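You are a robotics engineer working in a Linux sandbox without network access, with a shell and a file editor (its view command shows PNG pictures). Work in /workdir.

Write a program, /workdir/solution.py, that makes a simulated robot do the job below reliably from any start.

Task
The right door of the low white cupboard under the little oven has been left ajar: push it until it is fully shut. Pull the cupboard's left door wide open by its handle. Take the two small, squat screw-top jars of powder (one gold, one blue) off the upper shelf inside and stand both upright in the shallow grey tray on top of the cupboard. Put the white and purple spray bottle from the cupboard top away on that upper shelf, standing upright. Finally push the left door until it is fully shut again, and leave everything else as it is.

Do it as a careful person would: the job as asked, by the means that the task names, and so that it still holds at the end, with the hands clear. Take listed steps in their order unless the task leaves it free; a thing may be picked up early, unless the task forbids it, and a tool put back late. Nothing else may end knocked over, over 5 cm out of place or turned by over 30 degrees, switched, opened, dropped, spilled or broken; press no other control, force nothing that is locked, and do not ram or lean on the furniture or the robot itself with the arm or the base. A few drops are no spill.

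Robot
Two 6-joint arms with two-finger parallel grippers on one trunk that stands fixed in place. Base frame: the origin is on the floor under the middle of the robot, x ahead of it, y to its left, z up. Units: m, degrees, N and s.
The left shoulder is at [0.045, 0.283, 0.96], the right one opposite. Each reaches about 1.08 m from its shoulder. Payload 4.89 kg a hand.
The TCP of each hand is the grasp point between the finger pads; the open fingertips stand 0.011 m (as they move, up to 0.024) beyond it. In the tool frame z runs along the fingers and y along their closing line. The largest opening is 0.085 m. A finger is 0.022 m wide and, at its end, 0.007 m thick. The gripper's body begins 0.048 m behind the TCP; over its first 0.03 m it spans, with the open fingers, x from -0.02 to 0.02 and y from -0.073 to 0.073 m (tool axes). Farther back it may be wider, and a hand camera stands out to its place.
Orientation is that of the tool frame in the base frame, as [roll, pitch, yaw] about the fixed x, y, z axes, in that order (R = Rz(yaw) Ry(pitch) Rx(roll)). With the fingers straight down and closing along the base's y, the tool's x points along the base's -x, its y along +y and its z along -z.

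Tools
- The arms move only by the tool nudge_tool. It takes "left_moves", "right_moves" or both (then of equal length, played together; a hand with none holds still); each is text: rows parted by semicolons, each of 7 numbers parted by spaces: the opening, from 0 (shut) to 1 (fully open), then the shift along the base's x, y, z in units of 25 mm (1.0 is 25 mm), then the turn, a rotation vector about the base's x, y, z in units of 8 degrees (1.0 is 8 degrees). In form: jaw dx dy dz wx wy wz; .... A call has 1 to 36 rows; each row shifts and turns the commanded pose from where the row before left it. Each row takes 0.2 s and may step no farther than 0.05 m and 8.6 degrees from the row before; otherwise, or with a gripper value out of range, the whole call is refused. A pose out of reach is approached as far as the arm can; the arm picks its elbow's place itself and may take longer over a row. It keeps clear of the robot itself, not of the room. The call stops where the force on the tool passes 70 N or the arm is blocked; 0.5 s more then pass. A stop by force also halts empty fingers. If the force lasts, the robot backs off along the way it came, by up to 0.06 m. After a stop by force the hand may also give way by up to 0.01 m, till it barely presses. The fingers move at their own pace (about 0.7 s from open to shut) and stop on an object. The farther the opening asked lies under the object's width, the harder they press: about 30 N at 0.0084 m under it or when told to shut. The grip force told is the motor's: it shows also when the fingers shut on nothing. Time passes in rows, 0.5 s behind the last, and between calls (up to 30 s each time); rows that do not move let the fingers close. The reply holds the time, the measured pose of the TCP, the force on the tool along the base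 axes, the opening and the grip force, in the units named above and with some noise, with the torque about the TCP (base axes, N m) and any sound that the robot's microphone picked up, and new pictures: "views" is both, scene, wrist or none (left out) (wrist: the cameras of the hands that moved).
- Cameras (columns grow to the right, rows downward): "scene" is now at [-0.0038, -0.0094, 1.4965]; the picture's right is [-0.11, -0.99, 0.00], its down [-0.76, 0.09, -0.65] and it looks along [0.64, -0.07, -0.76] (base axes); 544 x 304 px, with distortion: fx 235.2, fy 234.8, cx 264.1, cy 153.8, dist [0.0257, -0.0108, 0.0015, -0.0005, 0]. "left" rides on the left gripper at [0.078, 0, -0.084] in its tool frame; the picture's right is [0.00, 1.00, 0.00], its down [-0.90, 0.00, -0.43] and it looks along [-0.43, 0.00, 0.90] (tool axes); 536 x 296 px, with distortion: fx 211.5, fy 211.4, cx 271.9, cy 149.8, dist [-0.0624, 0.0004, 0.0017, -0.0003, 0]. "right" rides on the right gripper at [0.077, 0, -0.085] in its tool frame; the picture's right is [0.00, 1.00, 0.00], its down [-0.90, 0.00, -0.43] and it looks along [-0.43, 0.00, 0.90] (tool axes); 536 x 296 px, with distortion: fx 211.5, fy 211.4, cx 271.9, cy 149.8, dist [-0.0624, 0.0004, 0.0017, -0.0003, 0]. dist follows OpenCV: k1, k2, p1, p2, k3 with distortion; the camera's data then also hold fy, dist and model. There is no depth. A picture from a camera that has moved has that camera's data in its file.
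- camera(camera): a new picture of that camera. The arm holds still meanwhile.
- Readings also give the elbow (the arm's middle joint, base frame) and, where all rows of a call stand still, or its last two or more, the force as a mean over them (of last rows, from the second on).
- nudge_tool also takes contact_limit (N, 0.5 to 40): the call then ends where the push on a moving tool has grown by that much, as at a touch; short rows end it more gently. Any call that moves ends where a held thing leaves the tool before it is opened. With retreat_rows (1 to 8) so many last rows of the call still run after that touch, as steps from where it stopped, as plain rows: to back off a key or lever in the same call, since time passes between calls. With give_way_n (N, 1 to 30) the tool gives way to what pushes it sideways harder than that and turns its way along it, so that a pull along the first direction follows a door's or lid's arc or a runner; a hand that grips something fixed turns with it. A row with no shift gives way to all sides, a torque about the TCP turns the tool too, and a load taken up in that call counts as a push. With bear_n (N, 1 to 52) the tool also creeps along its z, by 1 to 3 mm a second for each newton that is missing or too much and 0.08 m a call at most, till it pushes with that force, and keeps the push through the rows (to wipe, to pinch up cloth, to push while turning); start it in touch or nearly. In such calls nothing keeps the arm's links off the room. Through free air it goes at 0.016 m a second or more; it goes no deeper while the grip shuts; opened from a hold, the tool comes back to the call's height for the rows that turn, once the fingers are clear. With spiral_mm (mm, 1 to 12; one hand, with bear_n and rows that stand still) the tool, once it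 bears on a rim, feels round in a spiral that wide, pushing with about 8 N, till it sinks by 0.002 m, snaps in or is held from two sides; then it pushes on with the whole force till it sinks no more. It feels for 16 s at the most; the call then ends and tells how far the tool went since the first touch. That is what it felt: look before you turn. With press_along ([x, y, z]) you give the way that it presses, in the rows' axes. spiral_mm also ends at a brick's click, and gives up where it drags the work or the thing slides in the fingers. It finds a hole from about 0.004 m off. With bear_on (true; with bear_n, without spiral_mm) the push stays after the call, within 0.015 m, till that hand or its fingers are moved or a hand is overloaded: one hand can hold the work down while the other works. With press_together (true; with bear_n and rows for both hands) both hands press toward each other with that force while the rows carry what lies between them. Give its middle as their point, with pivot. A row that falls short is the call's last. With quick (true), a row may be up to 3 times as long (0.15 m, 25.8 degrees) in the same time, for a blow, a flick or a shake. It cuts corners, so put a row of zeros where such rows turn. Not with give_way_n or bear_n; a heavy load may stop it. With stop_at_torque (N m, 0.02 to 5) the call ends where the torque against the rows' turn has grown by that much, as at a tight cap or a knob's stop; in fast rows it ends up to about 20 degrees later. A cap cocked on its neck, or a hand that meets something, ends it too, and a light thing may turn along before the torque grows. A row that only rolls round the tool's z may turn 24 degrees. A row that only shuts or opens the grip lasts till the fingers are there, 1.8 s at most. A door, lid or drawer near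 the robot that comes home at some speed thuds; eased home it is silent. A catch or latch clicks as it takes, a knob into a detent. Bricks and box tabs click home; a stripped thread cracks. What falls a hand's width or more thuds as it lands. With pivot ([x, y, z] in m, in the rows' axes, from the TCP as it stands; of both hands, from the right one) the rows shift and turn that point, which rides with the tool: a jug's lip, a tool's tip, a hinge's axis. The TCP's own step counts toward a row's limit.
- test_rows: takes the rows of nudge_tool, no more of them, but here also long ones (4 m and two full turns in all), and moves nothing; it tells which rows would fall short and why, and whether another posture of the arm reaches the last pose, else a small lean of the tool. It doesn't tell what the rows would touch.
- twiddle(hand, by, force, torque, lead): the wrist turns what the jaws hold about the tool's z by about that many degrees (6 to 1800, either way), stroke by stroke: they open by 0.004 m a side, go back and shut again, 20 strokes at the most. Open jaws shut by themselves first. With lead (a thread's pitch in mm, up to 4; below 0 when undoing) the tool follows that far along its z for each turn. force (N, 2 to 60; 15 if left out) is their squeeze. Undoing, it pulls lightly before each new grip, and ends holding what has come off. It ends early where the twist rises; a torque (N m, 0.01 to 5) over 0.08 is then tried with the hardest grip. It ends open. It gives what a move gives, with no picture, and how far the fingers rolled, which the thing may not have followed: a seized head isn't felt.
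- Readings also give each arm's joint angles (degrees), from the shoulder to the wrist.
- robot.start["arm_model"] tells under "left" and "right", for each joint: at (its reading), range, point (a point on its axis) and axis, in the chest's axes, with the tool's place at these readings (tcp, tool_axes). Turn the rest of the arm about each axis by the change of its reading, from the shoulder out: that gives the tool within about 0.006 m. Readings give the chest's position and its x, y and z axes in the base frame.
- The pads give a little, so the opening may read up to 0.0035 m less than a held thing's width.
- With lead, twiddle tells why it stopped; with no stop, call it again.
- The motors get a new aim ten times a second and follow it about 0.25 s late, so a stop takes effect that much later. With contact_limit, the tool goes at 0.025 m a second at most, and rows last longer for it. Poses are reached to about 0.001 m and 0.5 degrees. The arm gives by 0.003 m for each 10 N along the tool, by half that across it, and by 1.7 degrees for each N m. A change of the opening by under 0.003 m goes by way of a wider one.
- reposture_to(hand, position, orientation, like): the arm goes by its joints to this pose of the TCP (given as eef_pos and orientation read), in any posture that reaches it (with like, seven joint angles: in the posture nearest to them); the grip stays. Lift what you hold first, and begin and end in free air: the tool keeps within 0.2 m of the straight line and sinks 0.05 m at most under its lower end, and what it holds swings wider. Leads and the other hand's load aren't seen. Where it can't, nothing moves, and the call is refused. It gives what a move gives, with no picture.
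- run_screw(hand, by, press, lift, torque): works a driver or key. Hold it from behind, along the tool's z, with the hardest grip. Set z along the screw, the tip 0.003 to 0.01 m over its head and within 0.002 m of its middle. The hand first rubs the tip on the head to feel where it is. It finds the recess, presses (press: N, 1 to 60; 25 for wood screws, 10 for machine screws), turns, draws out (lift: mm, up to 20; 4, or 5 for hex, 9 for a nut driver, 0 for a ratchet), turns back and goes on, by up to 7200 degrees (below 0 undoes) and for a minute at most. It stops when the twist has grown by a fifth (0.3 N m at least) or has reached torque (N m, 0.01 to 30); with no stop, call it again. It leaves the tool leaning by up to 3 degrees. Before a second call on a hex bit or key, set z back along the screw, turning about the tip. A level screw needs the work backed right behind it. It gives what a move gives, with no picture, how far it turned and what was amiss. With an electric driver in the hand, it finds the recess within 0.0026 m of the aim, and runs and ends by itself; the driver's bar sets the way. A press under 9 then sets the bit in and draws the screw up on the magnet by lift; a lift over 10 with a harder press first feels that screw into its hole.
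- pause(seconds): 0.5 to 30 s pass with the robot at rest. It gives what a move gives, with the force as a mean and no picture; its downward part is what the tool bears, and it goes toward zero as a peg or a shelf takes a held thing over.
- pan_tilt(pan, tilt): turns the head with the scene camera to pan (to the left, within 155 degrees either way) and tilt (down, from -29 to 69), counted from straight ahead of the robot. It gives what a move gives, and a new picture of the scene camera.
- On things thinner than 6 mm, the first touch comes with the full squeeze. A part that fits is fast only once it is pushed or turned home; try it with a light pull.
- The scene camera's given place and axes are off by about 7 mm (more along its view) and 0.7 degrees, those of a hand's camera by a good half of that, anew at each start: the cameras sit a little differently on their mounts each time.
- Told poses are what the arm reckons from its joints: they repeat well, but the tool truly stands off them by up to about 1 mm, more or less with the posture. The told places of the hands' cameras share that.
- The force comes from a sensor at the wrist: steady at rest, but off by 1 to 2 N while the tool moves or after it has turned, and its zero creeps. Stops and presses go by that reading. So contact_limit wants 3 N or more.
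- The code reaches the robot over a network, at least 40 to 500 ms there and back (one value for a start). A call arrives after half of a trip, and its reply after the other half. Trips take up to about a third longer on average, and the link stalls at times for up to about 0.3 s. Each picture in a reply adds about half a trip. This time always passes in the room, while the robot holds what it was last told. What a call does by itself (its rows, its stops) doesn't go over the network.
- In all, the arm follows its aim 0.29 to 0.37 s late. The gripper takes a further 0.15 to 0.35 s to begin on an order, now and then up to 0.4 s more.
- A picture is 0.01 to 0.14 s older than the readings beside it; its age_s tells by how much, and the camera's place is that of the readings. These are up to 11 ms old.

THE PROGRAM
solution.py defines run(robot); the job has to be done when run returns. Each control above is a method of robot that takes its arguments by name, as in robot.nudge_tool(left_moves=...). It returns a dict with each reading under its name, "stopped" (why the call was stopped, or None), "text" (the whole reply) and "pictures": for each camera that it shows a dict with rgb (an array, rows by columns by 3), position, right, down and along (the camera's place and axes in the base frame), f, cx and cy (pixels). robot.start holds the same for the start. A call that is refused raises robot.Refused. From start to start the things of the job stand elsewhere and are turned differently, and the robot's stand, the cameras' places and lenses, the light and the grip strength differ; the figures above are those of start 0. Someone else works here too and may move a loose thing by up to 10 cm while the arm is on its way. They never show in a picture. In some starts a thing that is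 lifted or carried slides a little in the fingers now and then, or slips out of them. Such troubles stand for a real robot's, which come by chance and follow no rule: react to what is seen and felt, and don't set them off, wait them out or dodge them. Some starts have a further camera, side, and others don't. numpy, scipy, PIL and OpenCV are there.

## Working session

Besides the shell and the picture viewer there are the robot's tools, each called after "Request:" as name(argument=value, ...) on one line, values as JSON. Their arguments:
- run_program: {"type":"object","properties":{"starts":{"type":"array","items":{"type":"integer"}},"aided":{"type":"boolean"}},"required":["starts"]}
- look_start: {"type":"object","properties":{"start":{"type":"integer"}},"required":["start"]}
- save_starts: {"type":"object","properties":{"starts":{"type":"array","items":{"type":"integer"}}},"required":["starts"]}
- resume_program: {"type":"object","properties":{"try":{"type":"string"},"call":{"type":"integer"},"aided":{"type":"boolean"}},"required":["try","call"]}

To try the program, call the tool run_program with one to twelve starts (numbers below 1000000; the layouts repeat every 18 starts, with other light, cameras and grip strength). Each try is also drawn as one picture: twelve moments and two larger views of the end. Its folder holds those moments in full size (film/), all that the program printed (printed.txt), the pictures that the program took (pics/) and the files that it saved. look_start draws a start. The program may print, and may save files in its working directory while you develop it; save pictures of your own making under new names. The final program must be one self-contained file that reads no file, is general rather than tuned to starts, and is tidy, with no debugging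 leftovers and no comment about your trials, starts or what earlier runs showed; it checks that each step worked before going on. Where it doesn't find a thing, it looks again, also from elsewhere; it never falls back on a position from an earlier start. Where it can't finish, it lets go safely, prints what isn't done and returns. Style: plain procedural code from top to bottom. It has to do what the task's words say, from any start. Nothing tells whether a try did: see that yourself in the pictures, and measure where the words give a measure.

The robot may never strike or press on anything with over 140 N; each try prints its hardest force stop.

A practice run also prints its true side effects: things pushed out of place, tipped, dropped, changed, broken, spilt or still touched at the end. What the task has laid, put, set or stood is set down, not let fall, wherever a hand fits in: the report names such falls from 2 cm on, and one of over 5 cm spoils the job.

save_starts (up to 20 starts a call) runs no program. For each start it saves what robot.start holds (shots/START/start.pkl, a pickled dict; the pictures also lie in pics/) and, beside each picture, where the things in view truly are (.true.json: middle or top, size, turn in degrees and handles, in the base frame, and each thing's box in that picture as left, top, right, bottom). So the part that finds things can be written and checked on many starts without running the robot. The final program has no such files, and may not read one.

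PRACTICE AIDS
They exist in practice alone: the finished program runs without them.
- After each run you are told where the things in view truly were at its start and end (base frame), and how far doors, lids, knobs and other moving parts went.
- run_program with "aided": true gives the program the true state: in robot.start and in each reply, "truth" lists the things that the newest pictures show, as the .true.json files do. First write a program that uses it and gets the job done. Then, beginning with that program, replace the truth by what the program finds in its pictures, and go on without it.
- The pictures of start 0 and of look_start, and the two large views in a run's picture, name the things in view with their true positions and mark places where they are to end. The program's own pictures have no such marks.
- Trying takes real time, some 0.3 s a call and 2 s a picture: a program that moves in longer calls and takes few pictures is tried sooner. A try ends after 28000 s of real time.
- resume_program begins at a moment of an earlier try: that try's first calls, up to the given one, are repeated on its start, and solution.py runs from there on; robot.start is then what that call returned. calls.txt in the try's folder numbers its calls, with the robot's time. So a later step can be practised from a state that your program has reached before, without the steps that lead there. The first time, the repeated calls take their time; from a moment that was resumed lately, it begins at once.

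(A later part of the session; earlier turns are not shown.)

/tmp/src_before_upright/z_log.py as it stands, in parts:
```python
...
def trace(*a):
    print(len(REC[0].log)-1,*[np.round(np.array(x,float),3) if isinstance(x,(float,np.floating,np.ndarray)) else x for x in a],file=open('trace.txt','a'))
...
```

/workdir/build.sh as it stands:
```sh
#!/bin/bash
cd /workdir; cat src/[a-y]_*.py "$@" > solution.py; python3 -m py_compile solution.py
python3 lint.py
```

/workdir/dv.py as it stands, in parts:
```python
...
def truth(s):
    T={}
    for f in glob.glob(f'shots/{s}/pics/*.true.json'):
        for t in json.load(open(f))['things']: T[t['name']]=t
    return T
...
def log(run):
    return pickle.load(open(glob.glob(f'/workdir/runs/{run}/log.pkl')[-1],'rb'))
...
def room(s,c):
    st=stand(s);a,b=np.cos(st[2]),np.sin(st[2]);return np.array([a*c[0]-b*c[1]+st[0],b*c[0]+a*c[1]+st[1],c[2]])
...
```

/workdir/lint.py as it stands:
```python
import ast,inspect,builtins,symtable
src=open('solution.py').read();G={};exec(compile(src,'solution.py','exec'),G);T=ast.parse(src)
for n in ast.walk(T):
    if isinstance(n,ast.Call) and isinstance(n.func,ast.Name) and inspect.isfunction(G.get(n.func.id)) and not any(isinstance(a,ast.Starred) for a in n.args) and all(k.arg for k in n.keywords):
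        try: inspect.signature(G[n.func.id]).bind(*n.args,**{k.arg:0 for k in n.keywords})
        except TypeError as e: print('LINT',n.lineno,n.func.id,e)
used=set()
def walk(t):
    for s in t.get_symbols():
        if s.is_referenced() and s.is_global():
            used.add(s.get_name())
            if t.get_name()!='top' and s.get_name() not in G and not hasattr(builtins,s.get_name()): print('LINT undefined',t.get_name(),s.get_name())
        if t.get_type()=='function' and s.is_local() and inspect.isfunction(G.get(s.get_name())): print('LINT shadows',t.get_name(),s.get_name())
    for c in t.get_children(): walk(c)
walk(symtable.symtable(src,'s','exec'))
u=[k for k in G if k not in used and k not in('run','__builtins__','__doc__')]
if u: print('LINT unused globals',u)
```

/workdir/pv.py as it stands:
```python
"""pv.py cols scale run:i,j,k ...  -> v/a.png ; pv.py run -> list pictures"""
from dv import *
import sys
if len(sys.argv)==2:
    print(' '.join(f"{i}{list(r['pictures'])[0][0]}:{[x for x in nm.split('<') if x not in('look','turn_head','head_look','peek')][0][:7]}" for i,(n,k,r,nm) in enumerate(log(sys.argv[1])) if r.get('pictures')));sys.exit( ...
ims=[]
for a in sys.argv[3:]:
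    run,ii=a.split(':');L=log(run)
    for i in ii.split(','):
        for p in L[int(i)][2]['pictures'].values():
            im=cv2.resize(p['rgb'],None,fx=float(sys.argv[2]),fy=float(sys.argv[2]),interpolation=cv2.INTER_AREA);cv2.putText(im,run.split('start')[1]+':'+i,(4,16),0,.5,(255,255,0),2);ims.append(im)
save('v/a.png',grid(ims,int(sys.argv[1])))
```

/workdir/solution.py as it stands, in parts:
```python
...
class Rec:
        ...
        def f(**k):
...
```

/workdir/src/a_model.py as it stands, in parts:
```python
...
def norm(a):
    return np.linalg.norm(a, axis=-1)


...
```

Request:
run_program(starts=[108,111,113,114,117,120,123,124,125])

```text
start 108: the program ran to its end; ended at 528 s after 176 calls; force stops 0; side effects: none; picture: runs/020_start108/film.png
truly, at the start (base frame, m): right cupboard door middle [0.674, -0.365, 0.441], turned to 20.0 degrees (shut 0.0, open 108.0); left cupboard door middle [0.751, 0.094, 0.441], turned to 0.0 degrees (shut 0.0, open 108.0); drying tray middle [0.986, 0.245, 0.811], turned -103.0 degrees; mould release spray middle [0.8, 0.236, 0.87], turned 46.0 degrees; top cupboard shelf top [0.999, -0.13, 0.449], turned -90.0 degrees; spray button middle [0.8, 0.236, 0.954], slid to -0.0 (shut 0.0, open 0.007); clay oven door middle [0.852, -0.301, 0.943], turned to -0.0 degrees (shut 0.0, open 88.0); cordless glue gun middle [0.503, 0.545, 0.766], turned -70.0 degrees; glue gun trigger middle [0.51, 0.553, 0.766], turned to -0.0 degrees (shut 0.0, open 20.0)
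truly, at the end (base frame, m): right cupboard door middle [0.751, -0.354, 0.441], turned to -0.0 degrees (shut 0.0, open 108.0); left cupboard door middle [0.751, 0.094, 0.441], turned to -0.0 degrees (shut 0.0, open 108.0); jar of gold mica middle [0.997, 0.291, 0.825], turned -59.0 degrees; drying tray middle [0.986, 0.245, 0.811], turned -103.0 degrees; jar of blue mica middle [0.976, 0.211, 0.825], turned -107.0 degrees; mould release spray middle [0.839, 0.088, 0.519], turned 38.0 degrees; top cupboard shelf top [0.999, -0.13, 0.449], turned -90.0 degrees
truly, parts that move: right cupboard door turns from 0 (shut) to 108 (open) degrees: 20 at the start, 0 to 20 on the way, -0 at the end; left cupboard door turns from 0 (shut) to 108 (open) degrees: 0 at the start, 0 to 95.2 on the way, -0 at the end; spray button slides from 0 (shut) to 7 (open) mm: -0 at the start, -0 to -0 on the way, -0 at the end; clay oven door turns from 0 (shut) to 88 (open) degrees: -0 at the start, -0 to -0 on the way, -0 at the end; glue gun trigger turns from 0 (shut) to 20 (open) degrees: -0 at the start, -0 to -0 on the way, -0 at the end; clay oven timer dial turns from 0 (shut) to 270 (open) degrees: 0 at the start, 0 to 0 on the way, 0 at the end; clay oven temperature dial turns from 0 (shut) to 270 (open) degrees: 0 at the start, 0 to 0 on the way, 0 at the end; top steel cabinet drawer slides from 0 (shut) to 315 (open) mm: 0 at the start, 0 to 0 on the way, 0 at the end
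Done.

start 111: the program ran to its end; ended at 466 s after 143 calls; force stops 0; side effects: none; picture: runs/020_start111/film.png
truly, at the start (base frame, m): right cupboard door middle [0.724, -0.715, 0.441], turned to 20.0 degrees (shut 0.0, open 108.0); left cupboard door middle [0.801, -0.256, 0.441], turned to 0.0 degrees (shut 0.0, open 108.0); drying tray middle [1.112, -0.326, 0.811], turned -1.0 degrees; mould release spray middle [0.987, -0.066, 0.87], turned 45.0 degrees; top cupboard shelf top [1.049, -0.48, 0.449], turned -90.0 degrees; cordless glue gun middle [0.553, 0.195, 0.766], turned -70.0 degrees; glue gun trigger middle [0.56, 0.203, 0.766], turned to -0.0 degrees (shut 0.0, open 20.0)
truly, at the end (base frame, m): right cupboard door middle [0.801, -0.704, 0.441], turned to -0.0 degrees (shut 0.0, open 108.0); left cupboard door middle [0.801, -0.256, 0.441], turned to -0.0 degrees (shut 0.0, open 108.0); jar of gold mica middle [1.069, -0.323, 0.825], turned -90.0 degrees; drying tray middle [1.112, -0.326, 0.811], turned -1.0 degrees; mould release spray middle [0.893, -0.197, 0.519], turned 39.0 degrees
truly, parts that move: right cupboard door turns from 0 (shut) to 108 (open) degrees: 20 at the start, 0 to 20 on the way, -0 at the end; left cupboard door turns from 0 (shut) to 108 (open) degrees: 0 at the start, 0 to 94.1 on the way, -0 at the end; glue gun trigger turns from 0 (shut) to 20 (open) degrees: -0 at the start, -0 to -0 on the way, -0 at the end; spray button slides from 0 (shut) to 7 (open) mm: -0 at the start, -0 to -0 on the way, -0 at the end; clay oven door turns from 0 (shut) to 88 (open) degrees: -0 at the start, -0 to -0 on the way, -0 at the end; clay oven timer dial turns from 0 (shut) to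 270 (open) degrees: 0 at the start, 0 to 0 on the way, 0 at the end; clay oven temperature dial turns from 0 (shut) to 270 (open) degrees: 0 at the start, 0 to 0 on the way, 0 at the end; top steel cabinet drawer slides from 0 (shut) to 315 (open) mm: 0 at the start, 0 to 0 on the way, 0 at the end
Done.

start 113: the program ran to its end; ended at 486 s after 141 calls; force stops 0; side effects: none; picture: runs/020_start113/film.png
truly, at the start (base frame, m): right cupboard door middle [0.624, -0.115, 0.441], turned to 20.0 degrees (shut 0.0, open 108.0); left cupboard door middle [0.701, 0.344, 0.441], turned to 0.0 degrees (shut 0.0, open 108.0); drying tray middle [0.969, 0.361, 0.811], turned -106.0 degrees; mould release spray middle [0.913, 0.517, 0.87], turned 103.0 degrees; top cupboard shelf top [0.949, 0.12, 0.449], turned -90.0 degrees; clay oven door middle [0.802, -0.051, 0.943], turned to -0.0 degrees (shut 0.0, open 88.0); clay oven temperature dial middle [0.788, -0.272, 0.992], turned to 0.0 degrees (shut 0.0, open 270.0); clay oven timer dial middle [0.788, -0.272, 0.894], turned to 0.0 degrees (shut 0.0, open 270.0); spray button middle [0.913, 0.517, 0.954], slid to -0.0 (shut 0.0, open 0.007); cordless glue gun middle [0.453, 0.795, 0.766], turned -70.0 degrees; glue gun trigger middle [0.46, 0.803, 0.766], turned to -0.0 degrees (shut 0.0, open 20.0)
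truly, at the end (base frame, m): right cupboard door middle [0.701, -0.104, 0.441], turned to -0.0 degrees (shut 0.0, open 108.0); left cupboard door middle [0.701, 0.344, 0.441], turned to -0.0 degrees (shut 0.0, open 108.0); jar of gold mica middle [0.978, 0.392, 0.825], turned -84.0 degrees; drying tray middle [0.969, 0.361, 0.811], turned -106.0 degrees; jar of blue mica middle [0.962, 0.325, 0.825], turned -97.0 degrees; mould release spray middle [0.818, 0.338, 0.519], turned 86.0 degrees; top cupboard shelf top [0.949, 0.12, 0.449], turned -90.0 degrees
truly, parts that move: right cupboard door turns from 0 (shut) to 108 (open) degrees: 20 at the start, 0 to 20 on the way, -0 at the end; left cupboard door turns from 0 (shut) to 108 (open) degrees: 0 at the start, 0 to 94.4 on the way, -0 at the end; clay oven door turns from 0 (shut) to 88 (open) degrees: -0 at the start, -0 to -0 on the way, -0 at the end; clay oven temperature dial turns from 0 (shut) to 270 (open) degrees: 0 at the start, 0 to 0 on the way, 0 at the end; clay oven timer dial turns from 0 (shut) to 270 (open) degrees: 0 at the start, 0 to 0 on the way, 0 at the end; spray button slides from 0 (shut) to 7 (open) mm: -0 at the start, -0 to -0 on the way, -0 at the end; glue gun trigger turns from 0 (shut) to 20 (open) degrees: -0 at the start, -0 to -0 on the way, -0 at the end; top steel cabinet drawer slides from 0 (shut) to 315 (open) mm: 0 at the start, 0 to 0 on the way, 0 at the end
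Done.

start 114: the program ran to its end; ended at 478 s after 162 calls; force stops 0; side effects: none; picture: runs/020_start114/film.png
truly, at the start (base frame, m): right cupboard door middle [0.724, -0.315, 0.441], turned to 20.0 degrees (shut 0.0, open 108.0); left cupboard door middle [0.801, 0.144, 0.441], turned to 0.0 degrees (shut 0.0, open 108.0); drying tray middle [1.059, 0.16, 0.811], turned -57.0 degrees; mould release spray middle [0.884, 0.2, 0.87], turned 52.0 degrees; top cupboard shelf top [1.049, -0.08, 0.449], turned -90.0 degrees; spray button middle [0.884, 0.2, 0.954], slid to -0.0 (shut 0.0, open 0.007); clay oven door middle [0.902, -0.252, 0.943], turned to -0.0 degrees (shut 0.0, open 88.0); cordless glue gun middle [0.553, 0.595, 0.766], turned -70.0 degrees
truly, at the end (base frame, m): right cupboard door middle [0.801, -0.304, 0.441], turned to -0.0 degrees (shut 0.0, open 108.0); left cupboard door middle [0.801, 0.144, 0.441], turned to -0.0 degrees (shut 0.0, open 108.0); jar of gold mica middle [1.063, 0.151, 0.825], turned -90.0 degrees; drying tray middle [1.059, 0.16, 0.811], turned -57.0 degrees; jar of blue mica middle [1.035, 0.198, 0.825], turned -150.0 degrees; mould release spray middle [0.916, 0.14, 0.519], turned 68.0 degrees; top cupboard shelf top [1.049, -0.08, 0.449], turned -90.0 degrees
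truly, parts that move: right cupboard door turns from 0 (shut) to 108 (open) degrees: 20 at the start, 0 to 20 on the way, -0 at the end; left cupboard door turns from 0 (shut) to 108 (open) degrees: 0 at the start, 0 to 93.9 on the way, -0 at the end; spray button slides from 0 (shut) to 7 (open) mm: -0 at the start, -0 to -0 on the way, -0 at the end; clay oven door turns from 0 (shut) to 88 (open) degrees: -0 at the start, -0 to -0 on the way, -0 at the end; clay oven timer dial turns from 0 (shut) to 270 (open) degrees: 0 at the start, 0 to 0 on the way, 0 at the end; clay oven temperature dial turns from 0 (shut) to 270 (open) degrees: 0 at the start, 0 to 0 on the way, 0 at the end; glue gun trigger turns from 0 (shut) to 20 (open) degrees: -0 at the start, -0 to -0 on the way, -0 at the end; top steel cabinet drawer slides from 0 (shut) to 315 (open) mm: 0 at the start, 0 to 0 on the way, 0 at the end
Done.

start 117: the program ran to its end; ended at 519 s after 161 calls; force stops 0; side effects: none; picture: runs/020_start117/film.png
truly, at the start (base frame, m): right cupboard door middle [0.724, -0.315, 0.441], turned to 20.0 degrees (shut 0.0, open 108.0); left cupboard door middle [0.801, 0.144, 0.441], turned to 0.0 degrees (shut 0.0, open 108.0); drying tray middle [1.08, 0.201, 0.811], turned 158.0 degrees; mould release spray middle [0.851, 0.316, 0.87], turned 82.0 degrees; top cupboard shelf top [1.049, -0.08, 0.449], turned -90.0 degrees; spray button middle [0.851, 0.316, 0.954], slid to -0.0 (shut 0.0, open 0.007); cordless glue gun middle [0.553, 0.595, 0.766], turned -70.0 degrees; degasser vent valve middle [0.994, 0.618, 1.046], turned to 90.0 degrees (shut 0.0, open 90.0); glue gun trigger middle [0.56, 0.603, 0.766], turned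 to -0.0 degrees (shut 0.0, open 20.0); clay oven door middle [0.902, -0.251, 0.943], turned to -0.0 degrees (shut 0.0, open 88.0)
truly, at the end (base frame, m): right cupboard door middle [0.801, -0.304, 0.441], turned to -0.0 degrees (shut 0.0, open 108.0); left cupboard door middle [0.801, 0.144, 0.441], turned to -0.0 degrees (shut 0.0, open 108.0); jar of gold mica middle [1.091, 0.198, 0.825], turned -96.0 degrees; drying tray middle [1.08, 0.201, 0.811], turned 158.0 degrees; jar of blue mica middle [1.037, 0.219, 0.825], turned -138.0 degrees; mould release spray middle [0.917, 0.14, 0.519], turned 70.0 degrees; top cupboard shelf top [1.049, -0.08, 0.449], turned -90.0 degrees
truly, parts that move: right cupboard door turns from 0 (shut) to 108 (open) degrees: 20 at the start, 0 to 20 on the way, -0 at the end; left cupboard door turns from 0 (shut) to 108 (open) degrees: 0 at the start, 0 to 94 on the way, -0 at the end; spray button slides from 0 (shut) to 7 (open) mm: -0 at the start, -0 to -0 on the way, -0 at the end; degasser vent valve turns from 0 (shut) to 90 (open) degrees: 90 at the start, 90 to 90 on the way, 90 at the end; glue gun trigger turns from 0 (shut) to 20 (open) degrees: -0 at the start, -0 to -0 on the way, -0 at the end; clay oven door turns from 0 (shut) to 88 (open) degrees: -0 at the start, -0 to -0 on the way, -0 at the end; clay oven timer dial turns from 0 (shut) to 270 (open) degrees: 0 at the start, 0 to 0 on the way, 0 at the end; clay oven temperature dial turns from 0 (shut) to 270 (open) degrees: 0 at the start, 0 to 0 on the way, 0 at the end
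Done.

start 120: the program ran to its end; ended at 569 s after 152 calls; force stops 0; side effects: none; picture: runs/020_start120/film.png
truly, at the start (base frame, m): right cupboard door middle [0.574, -0.465, 0.441], turned to 20.0 degrees (shut 0.0, open 108.0); left cupboard door middle [0.651, -0.006, 0.441], turned to 0.0 degrees (shut 0.0, open 108.0); drying tray middle [0.736, 0.04, 0.811], turned 19.0 degrees; mould release spray middle [0.693, 0.197, 0.87], turned 15.0 degrees; clay oven door middle [0.752, -0.401, 0.943], turned to -0.0 degrees (shut 0.0, open 88.0); spray button middle [0.693, 0.197, 0.954], slid to -0.0 (shut 0.0, open 0.007); clay oven temperature dial middle [0.737, -0.622, 0.992], turned to 0.0 degrees (shut 0.0, open 270.0); clay oven timer dial middle [0.737, -0.622, 0.894], turned to 0.0 degrees (shut 0.0, open 270.0); degasser vent valve middle [0.844, 0.468, 1.046], turned to 90.0 degrees (shut 0.0, open 90.0); cordless glue gun middle [0.403, 0.445, 0.766], turned -70.0 degrees; glue gun trigger middle [0.41, 0.453, 0.766], turned to -0.0 degrees (shut 0.0, open 20.0)
truly, at the end (base frame, m): right cupboard door middle [0.651, -0.454, 0.441], turned to -0.0 degrees (shut 0.0, open 108.0); left cupboard door middle [0.651, -0.006, 0.441], turned to -0.0 degrees (shut 0.0, open 108.0); jar of gold mica middle [0.769, 0.05, 0.825], turned -96.0 degrees; drying tray middle [0.736, 0.04, 0.811], turned 19.0 degrees; jar of blue mica middle [0.705, 0.028, 0.825], turned -96.0 degrees; mould release spray middle [0.742, -0.01, 0.519], turned 3.0 degrees
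truly, parts that move: right cupboard door turns from 0 (shut) to 108 (open) degrees: 20 at the start, 0 to 20 on the way, -0 at the end; left cupboard door turns from 0 (shut) to 108 (open) degrees: 0 at the start, 0 to 95.4 on the way, -0 at the end; clay oven door turns from 0 (shut) to 88 (open) degrees: -0 at the start, -0 to -0 on the way, -0 at the end; spray button slides from 0 (shut) to 7 (open) mm: -0 at the start, -0 to -0 on the way, -0 at the end; clay oven temperature dial turns from 0 (shut) to 270 (open) degrees: 0 at the start, 0 to 0 on the way, 0 at the end; clay oven timer dial turns from 0 (shut) to 270 (open) degrees: 0 at the start, 0 to 0 on the way, 0 at the end; degasser vent valve turns from 0 (shut) to 90 (open) degrees: 90 at the start, 90 to 90 on the way, 90 at the end; glue gun trigger turns from 0 (shut) to 20 (open) degrees: -0 at the start, -0 to -0 on the way, -0 at the end
Done.

start 123: the program ran to its end; ended at 485 s after 133 calls; force stops 0; side effects: none; picture: runs/020_start123/film.png
truly, at the start (base frame, m): right cupboard door middle [0.774, -0.165, 0.441], turned to 20.0 degrees (shut 0.0, open 108.0); left cupboard door middle [0.851, 0.294, 0.441], turned to 0.0 degrees (shut 0.0, open 108.0); drying tray middle [1.051, 0.241, 0.811], turned 29.0 degrees; mould release spray middle [1.113, 0.405, 0.87], turned 69.0 degrees; top cupboard shelf top [1.099, 0.07, 0.449], turned -90.0 degrees; clay oven door middle [0.952, -0.102, 0.943], turned to -0.0 degrees (shut 0.0, open 88.0); clay oven temperature dial middle [0.938, -0.322, 0.992], turned to 0.0 degrees (shut 0.0, open 270.0)
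truly, at the end (base frame, m): right cupboard door middle [0.851, -0.154, 0.441], turned to -0.0 degrees (shut 0.0, open 108.0); left cupboard door middle [0.851, 0.294, 0.441], turned to -0.0 degrees (shut 0.0, open 108.0); drying tray middle [1.051, 0.241, 0.811], turned 29.0 degrees; jar of blue mica middle [1.021, 0.224, 0.825], turned -96.0 degrees; mould release spray middle [0.964, 0.289, 0.519], turned 62.0 degrees; top cupboard shelf top [1.099, 0.07, 0.449], turned -90.0 degrees
truly, parts that move: right cupboard door turns from 0 (shut) to 108 (open) degrees: 20 at the start, 0 to 20 on the way, -0 at the end; left cupboard door turns from 0 (shut) to 108 (open) degrees: 0 at the start, 0 to 93.8 on the way, -0 at the end; clay oven door turns from 0 (shut) to 88 (open) degrees: -0 at the start, -0 to -0 on the way, -0 at the end; clay oven temperature dial turns from 0 (shut) to 270 (open) degrees: 0 at the start, 0 to 0 on the way, 0 at the end; spray button slides from 0 (shut) to 7 (open) mm: -0 at the start, -0 to -0 on the way, -0 at the end; clay oven timer dial turns from 0 (shut) to 270 (open) degrees: 0 at the start, 0 to 0 on the way, 0 at the end; glue gun trigger turns from 0 (shut) to 20 (open) degrees: -0 at the start, -0 to -0 on the way, -0 at the end; top steel cabinet drawer slides from 0 (shut) to 315 (open) mm: 0 at the start, 0 to 0 on the way, 0 at the end
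Done.

start 124: the program ran to its end; ended at 520 s after 172 calls; force stops 0; side effects: none; picture: runs/020_start124/film.png
truly, at the start (base frame, m): right cupboard door middle [0.624, -0.415, 0.441], turned to 20.0 degrees (shut 0.0, open 108.0); left cupboard door middle [0.701, 0.044, 0.441], turned to 0.0 degrees (shut 0.0, open 108.0); drying tray middle [1.042, 0.046, 0.811], turned -102.0 degrees; mould release spray middle [0.776, 0.222, 0.87], turned 15.0 degrees; top cupboard shelf top [0.949, -0.18, 0.449], turned -90.0 degrees; spray button middle [0.776, 0.222, 0.954], slid to -0.0 (shut 0.0, open 0.007); clay oven door middle [0.802, -0.351, 0.943], turned to -0.0 degrees (shut 0.0, open 88.0); cordless glue gun middle [0.453, 0.495, 0.766], turned -70.0 degrees; clay oven temperature dial middle [0.788, -0.572, 0.992], turned to 0.0 degrees (shut 0.0, open 270.0)
truly, at the end (base frame, m): right cupboard door middle [0.701, -0.404, 0.441], turned to -0.0 degrees (shut 0.0, open 108.0); left cupboard door middle [0.701, 0.044, 0.441], turned to -0.0 degrees (shut 0.0, open 108.0); jar of gold mica middle [1.033, 0.011, 0.825], turned -126.0 degrees; drying tray middle [1.042, 0.046, 0.811], turned -102.0 degrees; jar of blue mica middle [1.044, 0.079, 0.825], turned -174.0 degrees; mould release spray middle [0.794, 0.039, 0.519], turned -4.0 degrees
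truly, parts that move: right cupboard door turns from 0 (shut) to 108 (open) degrees: 20 at the start, 0 to 20 on the way, -0 at the end; left cupboard door turns from 0 (shut) to 108 (open) degrees: 0 at the start, 0 to 95.2 on the way, -0 at the end; spray button slides from 0 (shut) to 7 (open) mm: -0 at the start, -0 to -0 on the way, -0 at the end; clay oven door turns from 0 (shut) to 88 (open) degrees: -0 at the start, -0 to -0 on the way, -0 at the end; clay oven temperature dial turns from 0 (shut) to 270 (open) degrees: 0 at the start, 0 to 0 on the way, 0 at the end; clay oven timer dial turns from 0 (shut) to 270 (open) degrees: 0 at the start, 0 to 0 on the way, 0 at the end; glue gun trigger turns from 0 (shut) to 20 (open) degrees: -0 at the start, -0 to -0 on the way, -0 at the end; top steel cabinet drawer slides from 0 (shut) to 315 (open) mm: 0 at the start, 0 to 0 on the way, 0 at the end
Done.

start 125: the program ran to its end; ended at 536 s after 172 calls; force stops 0; side effects: none; picture: runs/020_start125/film.png
truly, at the start (base frame, m): right cupboard door middle [0.674, -0.315, 0.441], turned to 20.0 degrees (shut 0.0, open 108.0); left cupboard door middle [0.751, 0.144, 0.441], turned to 0.0 degrees (shut 0.0, open 108.0); drying tray middle [0.999, 0.059, 0.811], turned -174.0 degrees; mould release spray middle [0.821, 0.23, 0.87], turned -13.0 degrees; top cupboard shelf top [0.999, -0.08, 0.449], turned -90.0 degrees; spray button middle [0.821, 0.23, 0.954], slid to -0.0 (shut 0.0, open 0.007); clay oven door middle [0.852, -0.251, 0.943], turned to -0.0 degrees (shut 0.0, open 88.0); cordless glue gun middle [0.503, 0.595, 0.766], turned -70.0 degrees; glue gun trigger middle [0.51, 0.603, 0.766], turned to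 -0.0 degrees (shut 0.0, open 20.0)
truly, at the end (base frame, m): right cupboard door middle [0.751, -0.304, 0.441], turned to -0.0 degrees (shut 0.0, open 108.0); left cupboard door middle [0.751, 0.144, 0.441], turned to -0.0 degrees (shut 0.0, open 108.0); drying tray middle [0.999, 0.058, 0.811], turned -174.0 degrees; jar of blue mica middle [0.964, 0.055, 0.825], turned -132.0 degrees; mould release spray middle [0.867, 0.14, 0.519], turned -7.0 degrees; top cupboard shelf top [0.999, -0.08, 0.449], turned -90.0 degrees
truly, parts that move: right cupboard door turns from 0 (shut) to 108 (open) degrees: 20 at the start, 0 to 20 on the way, -0 at the end; left cupboard door turns from 0 (shut) to 108 (open) degrees: 0 at the start, 0 to 94.9 on the way, -0 at the end; spray button slides from 0 (shut) to 7 (open) mm: -0 at the start, -0 to -0 on the way, -0 at the end; clay oven door turns from 0 (shut) to 88 (open) degrees: -0 at the start, -0 to -0 on the way, -0 at the end; glue gun trigger turns from 0 (shut) to 20 (open) degrees: -0 at the start, -0 to -0 on the way, -0 at the end; clay oven timer dial turns from 0 (shut) to 270 (open) degrees: 0 at the start, 0 to 0 on the way, 0 at the end; clay oven temperature dial turns from 0 (shut) to 270 (open) degrees: 0 at the start, 0 to 0 on the way, 0 at the end; top steel cabinet drawer slides from 0 (shut) to 315 (open) mm: 0 at the start, 0 to 0 on the way, 0 at the end
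Done.
```

```bash
cd /workdir; cat > sc.py <<'E'
from dv import *
import sys,re,os
R=sorted([d.split('/')[1] for p in sys.argv[1:] for d in glob.glob(f'runs/{p}/trace.txt')],key=lambda r:(int(r.split('start')[1])%18,r))
for r in R:
    s=int(r.split('start')[1]);T=open(f'runs/{r}/trace.txt').read().split('\n');L=log(r)
    v=lambda l:np.array(re.search(r'\[(.*?)\]',l)[1].split(),float)
    J=sorted([v(l) for l in T if re.match(r'\d+ jar (left|right)',l) and '0.449' in l][:2],key=lambda p:p[1])
    B=[v(l) for l in T if re.match(r'\d+ bottle (left|right)',l)][0];tb=room(s,truth(s%18)['mould release spray']['centre'])
    D=[float(l.split()[-1]) for l in T if 'left door' in l and 'None' not in l and float(l.split()[-1])>0]
    F=max((np.linalg.norm(o[h+'_ft_force']),nm.split('<')[2]) for n,k,o,nm in L if n=='nudge_tool' for h in('left','right'))
    H=[l.split()[2] for l in T if ' hold ' in l and l.split()[2]!='0.064'];Z=[v(l)[2]*1e3 for l in T if 'landed' in l]
    print(f'L{s%18} {s}',*[f'{p[0]*1e3:.0f},{p[1]*1e3:.0f}' for p in J],f'b{np.linalg.norm(B[:2]-tb[:2])*1e3:.0f} door{min(D):.0f}-{max(D):.0f}','N'*sum('door None' in l for l in T),f'F{F[0]:.0f}{F[1][:4]}',f'land{min(Z):.0f}..{max(Z):.0f}',*H,*{o.get('heard') for n,k,o,nm in L}-{None,'click'})
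E
python3 sc.py '01[3-8]*' '020*'
```

```text
L0 36 50,160 48,259 b1 door95-95  F14go_a land2..3 0.094 0.094 0.072 0.074
L0 108 50,160 48,258 b0 door95-95  F8go_a land1..7 0.066
L1 37 86,130 87,228 b1 door94-94  F22go_a land0..2 0.066
L3 39 87,122 88,221 b4 door94-94  F11go_a land0..34
L3 111 85,120 85,220 b2 door94-94  F12go_a land1..3
L4 40 85,224 86,323 b1 door94-94  F7pull land0..2 0.066Traceback (most recent call last):
  File "/workdir/sc.py", line 12, in <module>
    print(f'L{s%18} {s}',*[f'{p[0]*1e3:.0f},{p[1]*1e3:.0f}' for p in J],f'b{np.linalg.norm(B[:2]-tb[:2])*1e3:.0f} door{min(D):.0f}-{max(D):.0f}','N'*sum('door None' in l for l in T),f'F{F[0]:.0f}{F[1][:4]}',f'land{min(Z):.0f}..{max(Z):.0f}',*H,*{o.get('heard') for n,k,o,nm in L}-{None,'click'})
                                                                                                                                                                                                                      ~~~^^^
ValueError: min() iterable argument is empty
```

```bash
cd /workdir; sed -i "s/if 'landed' in l\]/if 'landed' in l] or [0]/" sc.py; python3 sc.py '01[3-8]*' '020*' | tail -n +7
```

```text
L4 58 89,224 88,325 b2 door94-94  F14go_a land0..0
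L5 113 55,161 54,259 b2 door94-94  F9pull land1..6 0.07
L6 114 87,143 87,241 b1 door94-94  F9go_a land-0..2
L9 117 86,212 87,311 b1 door94-94  F9go_a land0..3 0.066
L10 28 52,160 52,258 b2 door94-94  F12go_a land2..3
L10 46 52,162 52,262 b1 door94-94  F7go_a land-0..2 0.081 0.081 0.072 0.072
L10 64 52,160 53,259 b1 door94-94  F15go_a land-0..2 0.082 0.082 0.072 0.072
L10 100 52,162 52,260 b2 door94-94  F30go_a land0..2 0.072 0.072 0.074 0.072
L11 101 51,161 50,258 b3 door95-95  F10go_a land-0..3 0.07 0.072
L12 102 86,181 87,280 b2 door90-90  F7pull land0..3 0.072 0.072
L12 120 85,183 85,282 b1 door95-95  F18pull land1..3 0.066
L13 103 113,160 114,258 b2 door95-96  F8go_a land0..2 0.074 0.072 0.072 0.072
L14 104 86,186 86,285 b1 door94-94  F15go_a land1..3 0.072 0.072
L15 105 87,201 87,300 b2 door94-94  F11go_a land0..3 0.068 0.068
L15 123 87,202 87,301 b1 door94-94  F9pull land0..3
L16 106 84,208 85,308 b0 door95-96  F13go_a land0..2 0.072 0.072 0.074 0.074
L16 124 84,210 84,309 b2 door95-95  F10go_a land-1..11
L17 107 85,226 85,325 b1 door96-96  F12go_a land0..4 0.072 0.078 0.076 0.072 0.072 0.07 0.078 0.078
L17 107 85,226 85,325 b1 door96-96  F12go_a land2..5 0.07 0.07
L17 125 87,227 86,326 b2 door95-95  F9go_a land-0..3
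```

```bash
cd /workdir; grep -E "landed|take|hold" runs/020_start124/trace.txt | cut -c1-60; python3 - <<'E'
from dv import *
for r in('015_start100','018_start37','015_start104','020_start120'):
    L=log(r)
    for i,(n,k,o,nm) in enumerate(L):
        if n=='nudge_tool':
            for h in('left','right'):
                if np.linalg.norm(o[h+'_ft_force'])>13:
                    rows=np.array([x.split() for x in list(k.values())[0].split(';')],float);nx=next(x for x in L[i+1:] if h+'_ft_force' in x[2])
                    print(r,i,h,list(k)[0],'<'.join(nm.split('<')[2:6]),o[h+'_ft_force'],'next',nx[2][h+'_ft_force'],room(int(r.split('start')[1]),o[h+'_eef_pos']).round(2),o[h+'_joint angles'],len(rows),rows[-1,1:].round(2))
E
```

```text
58 take bottle left -1 1 20.0 0.0 0.148
71 hold 0.064 0.57
73 hold 0.064 0.526
76 landed [0.001 0.    0.   ] [-0.2 -0.3  0.8] True
84 take jar left 1 1 45.0 0 0.133
104 landed [0.    0.    0.002] [-0.2  0.2  1.4] True
109 take jar left 1 -1 45.0 0 0.12
127 landed [ 0.    -0.001  0.011] [-0.1 -0.5  1. ] True
133 take bottle right -1 1 12.0 0.0 0.171
146 hold 0.064 0.423
148 hold 0.064 0.366
151 landed [ 0.     0.    -0.001] [ 0.2 -0.   0.6] True
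015_start100 13 right right_moves go_along<travel<close_look<find_cupboard [7.5, -13.4, -0.6] next [7.0, -13.0, -0.5] [-0.12  0.22  1.02] [19.3, 25.8, 0.0, 105.1, 182.0, 105.1, -168.2] 21 [-0.17  0.02  0.01 -0.2  -0.08  0.13]
015_start100 15 right right_moves reach_door<push_door<shut_door<attempt [7.0, -13.0, -0.5] next [1.3, 1.3, 1.5] [-0.12  0.22  1.02] [19.3, 25.8, 0.0, 105.0, 182.0, 105.1, -168.1] 4 [0. 0. 0. 0. 0. 0.]
015_start100 48 right right_moves go_along<travel<close_look<take_stock [7.7, -14.6, -1.2] next [7.3, -14.0, -1.3] [-0.07  0.23  0.55] [23.2, 94.5, 0.0, 66.8, 224.7, 120.0, -166.1] 20 [-0.17  0.05 -0.05 -0.18 -0.12  0.12]
015_start100 50 right left_moves go_along<travel<park<park_both [7.3, -14.0, -1.3] next [0.8, -0.2, -0.7] [-0.07  0.23  0.55] [23.2, 94.6, 0.0, 66.7, 224.7, 120.0, -166.0] 4 [-0.    0.    0.01 -0.   -0.    0.  ]
015_start100 75 right right_moves go_along<travel<take<stand_jars_in_tray [7.2, -14.7, 0.4] next [6.7, -14.4, 0.6] [-0.12  0.3   0.66] [26.9, 62.8, 0.0, 89.1, 181.5, 111.5, -147.3] 27 [-0.19  0.05 -0.38 -0.13 -0.03  0.2 ]
015_start100 77 right right_moves go_along<travel<take<stand_jars_in_tray [6.7, -14.4, 0.6] next [0.5, 0.4, -0.4] [0.   0.27 0.54] [20.6, 84.2, 0.0, 59.5, 175.1, 108.0, -152.8] 7 [ 0.27 -0.13 -0.33  0.   -0.   -0.  ]
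015_start100 94 right right_moves go_along<travel<park<park_both [-6.1, 12.2, -1.1] next [-6.4, 12.5, -0.6] [-0.58  0.05  1.38] [0.1, -25.2, 0.0, 70.1, 45.4, 90.0, 0.3] 24 [-0.44  0.02 -0.02  0.03  0.04 -0.23]
015_start100 97 right left_moves take<stow_bottle<attempt [-6.5, 11.9, -0.3] next [-6.5, 11.8, -0.8] [-0.58  0.05  1.38] [0.0, -25.1, 0.0, 70.1, 45.4, 89.9, 0.2] 4 [0. 0. 0. 0. 0. 0.]
015_start100 98 right left_moves go_along<travel<take<stow_bottle [-6.5, 11.8, -0.8] next [-6.7, 12.2, -0.6] [-0.58  0.05  1.38] [0.0, -25.1, 0.0, 70.1, 45.4, 89.9, 0.2] 25 [ 0.01 -0.08 -0.25 -0.23  0.02  0.08]
015_start100 100 right left_moves go_along<travel<take<stow_bottle [-6.7, 12.2, -0.6] next [-6.6, 12.4, -0.7] [-0.58  0.05  1.38] [0.0, -25.1, 0.0, 70.1, 45.4, 89.9, 0.2] 7 [ 0.19 -0.18 -0.36 -0.    0.    0.  ]
015_start100 102 right left_moves take<stow_bottle<attempt [-6.6, 12.4, -0.7] next [-7.0, 12.4, -0.3] [-0.58  0.05  1.38] [0.0, -25.1, 0.0, 70.1, 45.4, 89.9, 0.2] 19 [ 0.03 -0.02 -0.02  0.   -0.    0.  ]
015_start100 103 right left_moves take<stow_bottle<attempt [-7.0, 12.4, -0.3] next [-6.8, 12.5, -0.3] [-0.58  0.05  1.38] [0.0, -25.1, 0.0, 70.1, 45.4, 89.9, 0.2] 4 [0. 0. 0. 0. 0. 0.]
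015_start100 105 right left_moves shift_tool<take<stow_bottle<attempt [-6.8, 12.5, -0.3] next [-6.9, 12.8, -0.6] [-0.58  0.05  1.38] [0.0, -25.1, 0.0, 70.1, 45.4, 89.9, 0.2] 10 [0.   0.   0.09 0.   0.   0.  ]
015_start100 108 right left_moves go_along<carry<bring<put_on [-6.9, 12.8, -0.6] next [-6.7, 12.4, -0.8] [-0.58  0.05  1.38] [0.0, -25.1, 0.0, 70.1, 45.4, 89.9, 0.2] 12 [-0.22 -0.11  0.    0.   -0.   -0.14]
015_start100 111 right left_moves set_down<put_on<stow_bottle<attempt [-6.7, 12.4, -0.8] next [-6.8, 12.3, -0.8] [-0.58  0.05  1.38] [0.0, -25.1, 0.0, 70.1, 45.4, 89.9, 0.2] 14 [-0.   -0.   -0.04  0.    0.    0.  ]
015_start100 112 right left_moves set_down<put_on<stow_bottle<attempt [-6.8, 12.3, -0.8] next [-6.8, 12.3, -0.8] [-0.58  0.05  1.38] [0.0, -25.1, 0.0, 70.1, 45.4, 89.9, 0.2] 20 [ 0.   -0.   -0.01  0.    0.    0.  ]
015_start100 113 right left_moves set_down<put_on<stow_bottle<attempt [-6.8, 12.3, -0.8] next [-6.3, 12.1, -0.4] [-0.58  0.05  1.38] [0.0, -25.1, 0.0, 70.1, 45.4, 89.9, 0.2] 4 [0. 0. 0. 0. 0. 0.]
015_start100 114 right left_moves set_down<put_on<stow_bottle<attempt [-6.3, 12.1, -0.4] next [-7.0, 12.3, -1.0] [-0.58  0.05  1.38] [0.0, -25.1, 0.0, 70.1, 45.4, 89.9, 0.2] 12 [-0.04  0.07  0.07 -0.   -0.   -0.  ]
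015_start100 116 right left_moves go_along<travel<park<park_both [-7.0, 12.3, -1.0] next [-7.3, 12.2, -0.7] [-0.58  0.05  1.38] [0.1, -25.1, 0.0, 70.1, 45.4, 89.9, 0.2] 24 [-0.42  0.08  0.02  0.05  0.06 -0.17]
015_start100 118 right right_moves take<stow_bottle<attempt [-7.1, 12.4, -0.8] next [-8.8, 17.9, 0.7] [-0.58  0.05  1.38] [0.0, -25.1, 0.0, 70.1, 45.4, 89.9, 0.2] 4 [0. 0. 0. 0. 0. 0.]
015_start100 119 right right_moves go_along<travel<flip_wrist<travel [-8.8, 17.9, 0.7] next [-10.5, 21.7, 1.5] [-0.48  0.33  1.36] [10.5, -2.7, 0.0, 78.1, 32.5, 19.9, 2.9] 14 [ 0.19  0.2   0.    0.12  0.16 -0.11]
015_start100 121 right right_moves go_along<travel<take<stow_bottle [-13.5, 26.5, 1.1] next [-13.7, 26.6, 0.7] [-0.12  0.25  1.01] [24.1, 27.8, 0.0, 89.4, 14.0, -113.7, 5.4] 17 [-0.1  -0.19 -0.38 -0.09  0.11 -0.17]
015_start100 123 right right_moves go_along<travel<take<stow_bottle [-13.7, 26.6, 0.7] next [-0.1, 0.2, 0.2] [0.01 0.25 0.89] [19.5, 49.0, 0.0, 72.0, 18.2, -109.2, 4.3] 7 [ 0.28 -0.03 -0.34 -0.   -0.    0.  ]
015_start100 141 right right_moves go_along<travel<park<park_both [6.8, -14.2, -2.1] next [6.6, -14.2, -2.0] [-0.58  0.05  1.38] [0.3, -24.7, 0.0, 69.7, 44.7, 90.1, 0.4] 14 [-0.29 -0.28  0.14 -0.19 -0.13 -0.01]
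015_start100 143 right left_moves reach_door<push_door<shut_door<attempt [6.7, -14.1, -1.7] next [6.4, -13.8, -1.9] [-0.58  0.05  1.38] [0.4, -24.7, 0.0, 69.7, 44.7, 90.2, 0.4] 4 [0. 0. 0. 0. 0. 0.]
015_start100 144 left left_moves go_along<travel<reach_door<push_door [-6.9, 11.7, 3.3] next [0.9, -1.0, -1.6] [-0.39  0.54  0.83] [-1.7, 8.8, 0.0, 139.4, 152.9, 69.5, -77.0] 18 [-0.27 -0.07 -0.32 -0.04 -0.08 -0.19]
015_start100 144 right left_moves go_along<travel<reach_door<push_door [6.4, -13.8, -1.9] next [6.8, -14.6, -1.2] [-0.58  0.05  1.38] [0.4, -24.7, 0.0, 69.7, 44.7, 90.2, 0.4] 18 [-0.27 -0.07 -0.32 -0.04 -0.08 -0.19]
015_start100 145 right left_moves push_door<shut_door<attempt [6.8, -14.6, -1.2] next [6.3, -14.1, -1.6] [-0.58  0.05  1.38] [0.4, -24.7, 0.0, 69.7, 44.7, 90.2, 0.4] 33 [ 0.02 -0.07 -0.   -0.01 -0.01  0.03]
015_start100 146 right left_moves push_door<shut_door<attempt [6.3, -14.1, -1.6] next [6.7, -14.3, -1.2] [-0.58  0.05  1.38] [0.4, -24.7, 0.0, 69.7, 44.7, 90.2, 0.4] 33 [ 0.07 -0.04 -0.   -0.01 -0.01  0.03]
015_start100 147 right left_moves push_door<shut_door<attempt [6.7, -14.3, -1.2] next [6.4, -14.4, -1.1] [-0.58  0.05  1.38] [0.4, -24.7, 0.0, 69.7, 44.7, 90.2, 0.4] 33 [ 0.04 -0.   -0.   -0.   -0.01  0.01]
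015_start100 148 right left_moves push_door<shut_door<attempt [6.4, -14.4, -1.1] next [6.5, -14.4, -1.5] [-0.58  0.05  1.38] [0.3, -24.7, 0.0, 69.7, 44.7, 90.2, 0.4] 28 [ 0.01 -0.   -0.   -0.   -0.    0.  ]
015_start100 149 right left_moves push_door<shut_door<attempt [6.5, -14.4, -1.5] next [6.4, -14.5, -1.4] [-0.58  0.05  1.38] [0.4, -24.7, 0.0, 69.7, 44.7, 90.2, 0.4] 28 [ 0. -0.  0. -0.  0.  0.]
015_start100 150 right left_moves shift_tool<push_door<shut_door<attempt [6.4, -14.5, -1.4] next [6.7, -14.2, -1.2] [-0.58  0.05  1.38] [0.4, -24.7, 0.0, 69.7, 44.7, 90.2, 0.4] 12 [-0.13  0.01  0.05  0.    0.    0.  ]
015_start100 151 right left_moves go_along<travel<park<park_both [6.7, -14.2, -1.2] next [6.4, -14.0, -1.4] [-0.58  0.05  1.38] [0.4, -24.7, 0.0, 69.7, 44.7, 90.2, 0.4] 29 [-0.44  0.01 -0.01 -0.04  0.06  0.02]
018_start37 124 left left_moves go_along<travel<flip_wrist<travel [5.5, -5.2, 11.0] next [6.7, -6.1, 12.1] [-0.45 -0.01  1.33] [9.0, -7.0, 0.0, 85.8, 34.1, 20.2, 0.6] 14 [ 0.17 -0.18 -0.02 -0.13  0.15  0.11]
018_start37 126 left left_moves go_along<travel<take<stow_bottle [9.9, -7.8, 17.4] next [8.9, -8.6, 17.9] [-0.15  0.13  1.  ] [19.9, 16.1, 0.0, 108.0, 21.5, -109.5, 4.3] 17 [-0.13  0.22 -0.34  0.07  0.11  0.17]
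018_start37 128 left left_moves go_along<travel<take<stow_bottle [8.9, -8.6, 17.9] next [0.2, -0.1, -0.3] [-0.02  0.13  0.88] [15.2, 38.6, 0.0, 93.7, 30.1, -105.0, 3.3] 7 [ 0.28  0.03 -0.35  0.    0.   -0.  ]
018_start37 149 left left_moves go_along<travel<reach_door<push_door [-7.3, 6.1, -13.6] next [0.3, -1.9, 1.0] [-0.35  0.55  0.82] [-51.7, 9.5, 0.0, 133.2, 129.0, 72.7, -129.3] 20 [-0.26  0.16 -0.32 -0.04 -0.08 -0.03]
015_start104 103 left left_moves go_along<travel<take<stow_bottle [13.0, 2.5, -6.1] next [12.4, 2.3, -6.2] [-0.16  0.37  1.01] [-0.8, 4.1, 0.0, 121.1, 23.1, -89.0, -0.2] 14 [-0.14  0.25 -0.34  0.04  0.13  0.18]
015_start104 105 left left_moves go_along<travel<take<stow_bottle [12.4, 2.3, -6.2] next [-0.6, 0.1, -0.3] [-0.03  0.37  0.89] [-0.5, 30.7, 0.0, 106.7, 35.3, -89.3, -0.2] 7 [ 0.26 -0.   -0.37  0.   -0.    0.  ]
020_start120 46 left left_moves pull_door<open_left_door<succeeds<attempt [-6.8, -3.1, -16.8] next [1.6, -3.3, 0.0] [-0.4   0.51  0.73] [6.7, 24.4, 0.0, 137.3, -18.0, -94.2, -87.6] 15 [ 0.01  0.08 -0.    0.02 -0.   -0.03]
```

```bash
cd /workdir; python3 pv.py 020_start124 | tr ' ' '\n' | awk -F'[a-z]' '$1>=112 && $1<=132' | tr '\n' ' '; python3 - <<'E'
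from dv import *
L=log('020_start124')
for i in range(114,131):
    n,k,r,nm=L[i]
    if n=='nudge_tool': print(i,bool(r['stopped']),room(124,r['left_eef_pos']),r['left_orientation'],r['left_gripper_width'],r['left_ft_force'],r['left_moment'])
E
python3 pv.py 3 .8 020_start124:117,125,130
```

```text
112l:take 113l:take 116l:take 118l:take 120s:put_in_ 121l:put_in_ 123s:put_in_ 124l:put_in_ 125l:set_dow 130l:set_dow 132s:overvie 114 False [0.0881 0.3065 0.4781] [179.8, 45.0, -114.2] 0.066 [-0.1, -0.2, 0.3] [-0.02, 0.01, 0.01]
115 False [0.088  0.3065 0.478 ] [179.8, 45.0, -114.2] 0.0405 [-0.1, 0.0, 0.4] [-0.05, 0.0, 0.0]
117 False [0.0877 0.3063 0.5375] [179.8, 45.0, -114.2] 0.04 [0.2, 0.8, -0.2] [-0.06, 0.03, -0.03]
119 False [0.2244 0.3036 0.9706] [-179.8, 45.1, 162.3] 0.04 [4.0, -1.4, -1.4] [0.21, 0.41, 0.01]
122 False [0.347  0.2622 0.8912] [-179.7, 45.1, 162.3] 0.04 [3.6, -0.7, -1.7] [0.13, 0.36, -0.03]
126 False [0.3478 0.2621 0.8436] [179.6, 45.0, 161.8] 0.04 [0.1, -0.2, 0.6] [0.06, 0.11, 0.04]
127 True [0.3479 0.2622 0.8421] [179.5, 45.0, 161.8] 0.04 [-0.1, -0.5, 1.0] [0.05, -0.06, 0.04]
128 False [0.3479 0.2623 0.8422] [179.5, 45.0, 161.8] 0.0596 [0.1, -0.1, -0.5] [0.01, -0.05, -0.01]
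129 False [0.2939 0.2801 0.9171] [-179.8, 45.1, 162.3] 0.0596 [-0.4, 0.5, 0.0] [-0.04, -0.08, -0.07]
```

View /workdir/v/a.png

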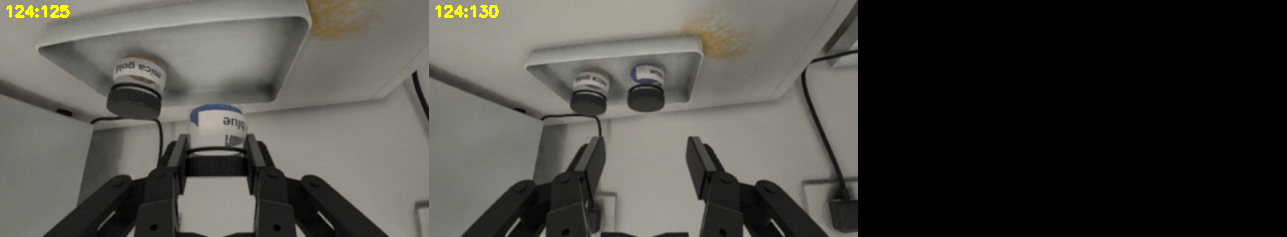

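```bash
cd /workdir; cat > final.sh <<'E'
#!/bin/bash
cd /workdir; python3 - <<'P'
import glob,re
t='\n\n\n'.join(open(f).read().strip('\n') for f in sorted(glob.glob('src/[a-y]_*.py')))+'\n'
t=re.sub(r'^ *(trace|peek)\(.*\n','',t,flags=re.M);t=re.sub(r'\n{4,}','\n\n\n',t)
open('solution.py','w').write(t)
P
python3 -m py_compile solution.py; python3 lint.py; awk 'length>120{print FILENAME": "FNR": "$0}' solution.py; grep -n -i -E "trace|peek|truth|open\(|layout|\btri(al|ed)|\bstarts\b" solution.py; wc solution.py
E
chmod +x final.sh; ./final.sh; python3 - <<'E'
import ast
t=ast.parse(open('/workdir/solution.py').read())
print([f.name for f in t.body if isinstance(f,ast.FunctionDef) and not ast.get_docstring(f) and f.end_lineno-f.lineno>2])
E
```

```text
solution.py: 255:         tool += [(0, s * 0.022, -0.08, 0.025, "palm"), (0, s * (0.046 + 0.2 * half), 1.5 * reach - 0.083, 0.018, "palm"),
solution.py: 423:     options = start + rng.uniform(0, 1, (600, 1)) * (goal - start) + rng.normal(0, 0.4, (600, 6)) * rng.uniform(0, 1, (600, 1))
solution.py: 484:         options = RAISED + combinations(np.arange(-60, 31, 10), [0, -15]) * DEG @ [[1, 0, 0, 0, 0, 0], [0, 1, 0, 1, 0, 0]]
solution.py: 518:             "place": np.array(picture["position"]), "axes": np.stack([picture[k] for k in ("right", "down", "along")], 1)}
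solution.py: 549:     return turn_z(yaw) @ view["place"] + [x, y, 0] + axes @ mount[:3], axes @ Rotation.from_rotvec(mount[3:]).as_matrix()
solution.py: 561:     pixels = np.stack([x * spread + p2 * r, y * spread + p1 * r], -1) * view["lens"].diagonal()[:2] + view["lens"][:2, 2]
solution.py: 729:         far = np.average(np.tanh([rim - low, foot + rim - 2 * high, ground - high, ground - skirt, ground + rim - 2 * foot,
solution.py: 775:     poses = combinations(np.arange(0.04, 0.45, steps[0]), np.arange(0.04, 0.44, steps[1]), np.arange(0, np.pi, steps[2]))
solution.py: 849:         if angle is not None and (door not in world["angle"] or abs(angle - world["angle"][door]) > (2 if angle else 6) * DEG):
solution.py: 1002:     stopped = follow(world, hand, *swing_poses(door, swing, np.linspace(swing["from"], last_bit, 40)), 0.2, contact_limit=15)
solution.py: 1004:         stopped = follow(world, hand, *swing_poses(door, swing, np.linspace(last_bit, -2 * DEG, 6)), 0.05, contact_limit=8)
solution.py: 1039:     return box((-radius, radius, -radius, radius, foot[2], foot[2] + KINDS[item["kind"]]["height"]), foot, rounding=radius)
solution.py: 1046:     for i, rim in enumerate([(-x, x, y - 0.004, y), (-x, x, -y, 0.004 - y), (x - 0.004, x, -y, y), (-x, 0.004 - x, -y, y)]):
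solution.py: 1086:     places = at - np.array([APPROACH, APPROACH / 2, 0, 0])[:, None] * axes[:, None, :, 2] + np.outer([0, 0, 0, LIFT], UP)
solution.py: 1096:     offsets = np.outer([LIFT, 0, 0.015, 0.03], UP) - np.array([0, 0, APPROACH / 2, APPROACH])[:, None] * axes[:, None, :, 2]
solution.py: 1113:         second.append((score[score > 0] + np.minimum(gap_worth(gap - 0.003) - gap_worth(0.015), 0))[gap > 0.005].max(initial=0))
solution.py: 1137:                 plans.append({**grip, "pick": picks[pick], "put": puts.reshape(-1, 4, 6)[put], "score": score[pick, put]})
solution.py: 1447:              "mount": {camera: np.zeros(6) for camera in MOUNT_PLAY}, "rest": {}, "angle": {}, "items": [], "grip": None,
 1458  9845 75684 solution.py
['turn_z', 'door_boxes', 'box_distance', 'tool_pose', 'pose', 'set_jaws', 'go_along', 'head_look', 'open_left_door', 'stand_jars_in_tray', 'stow_bottle', 'succeeds', 'run']
```

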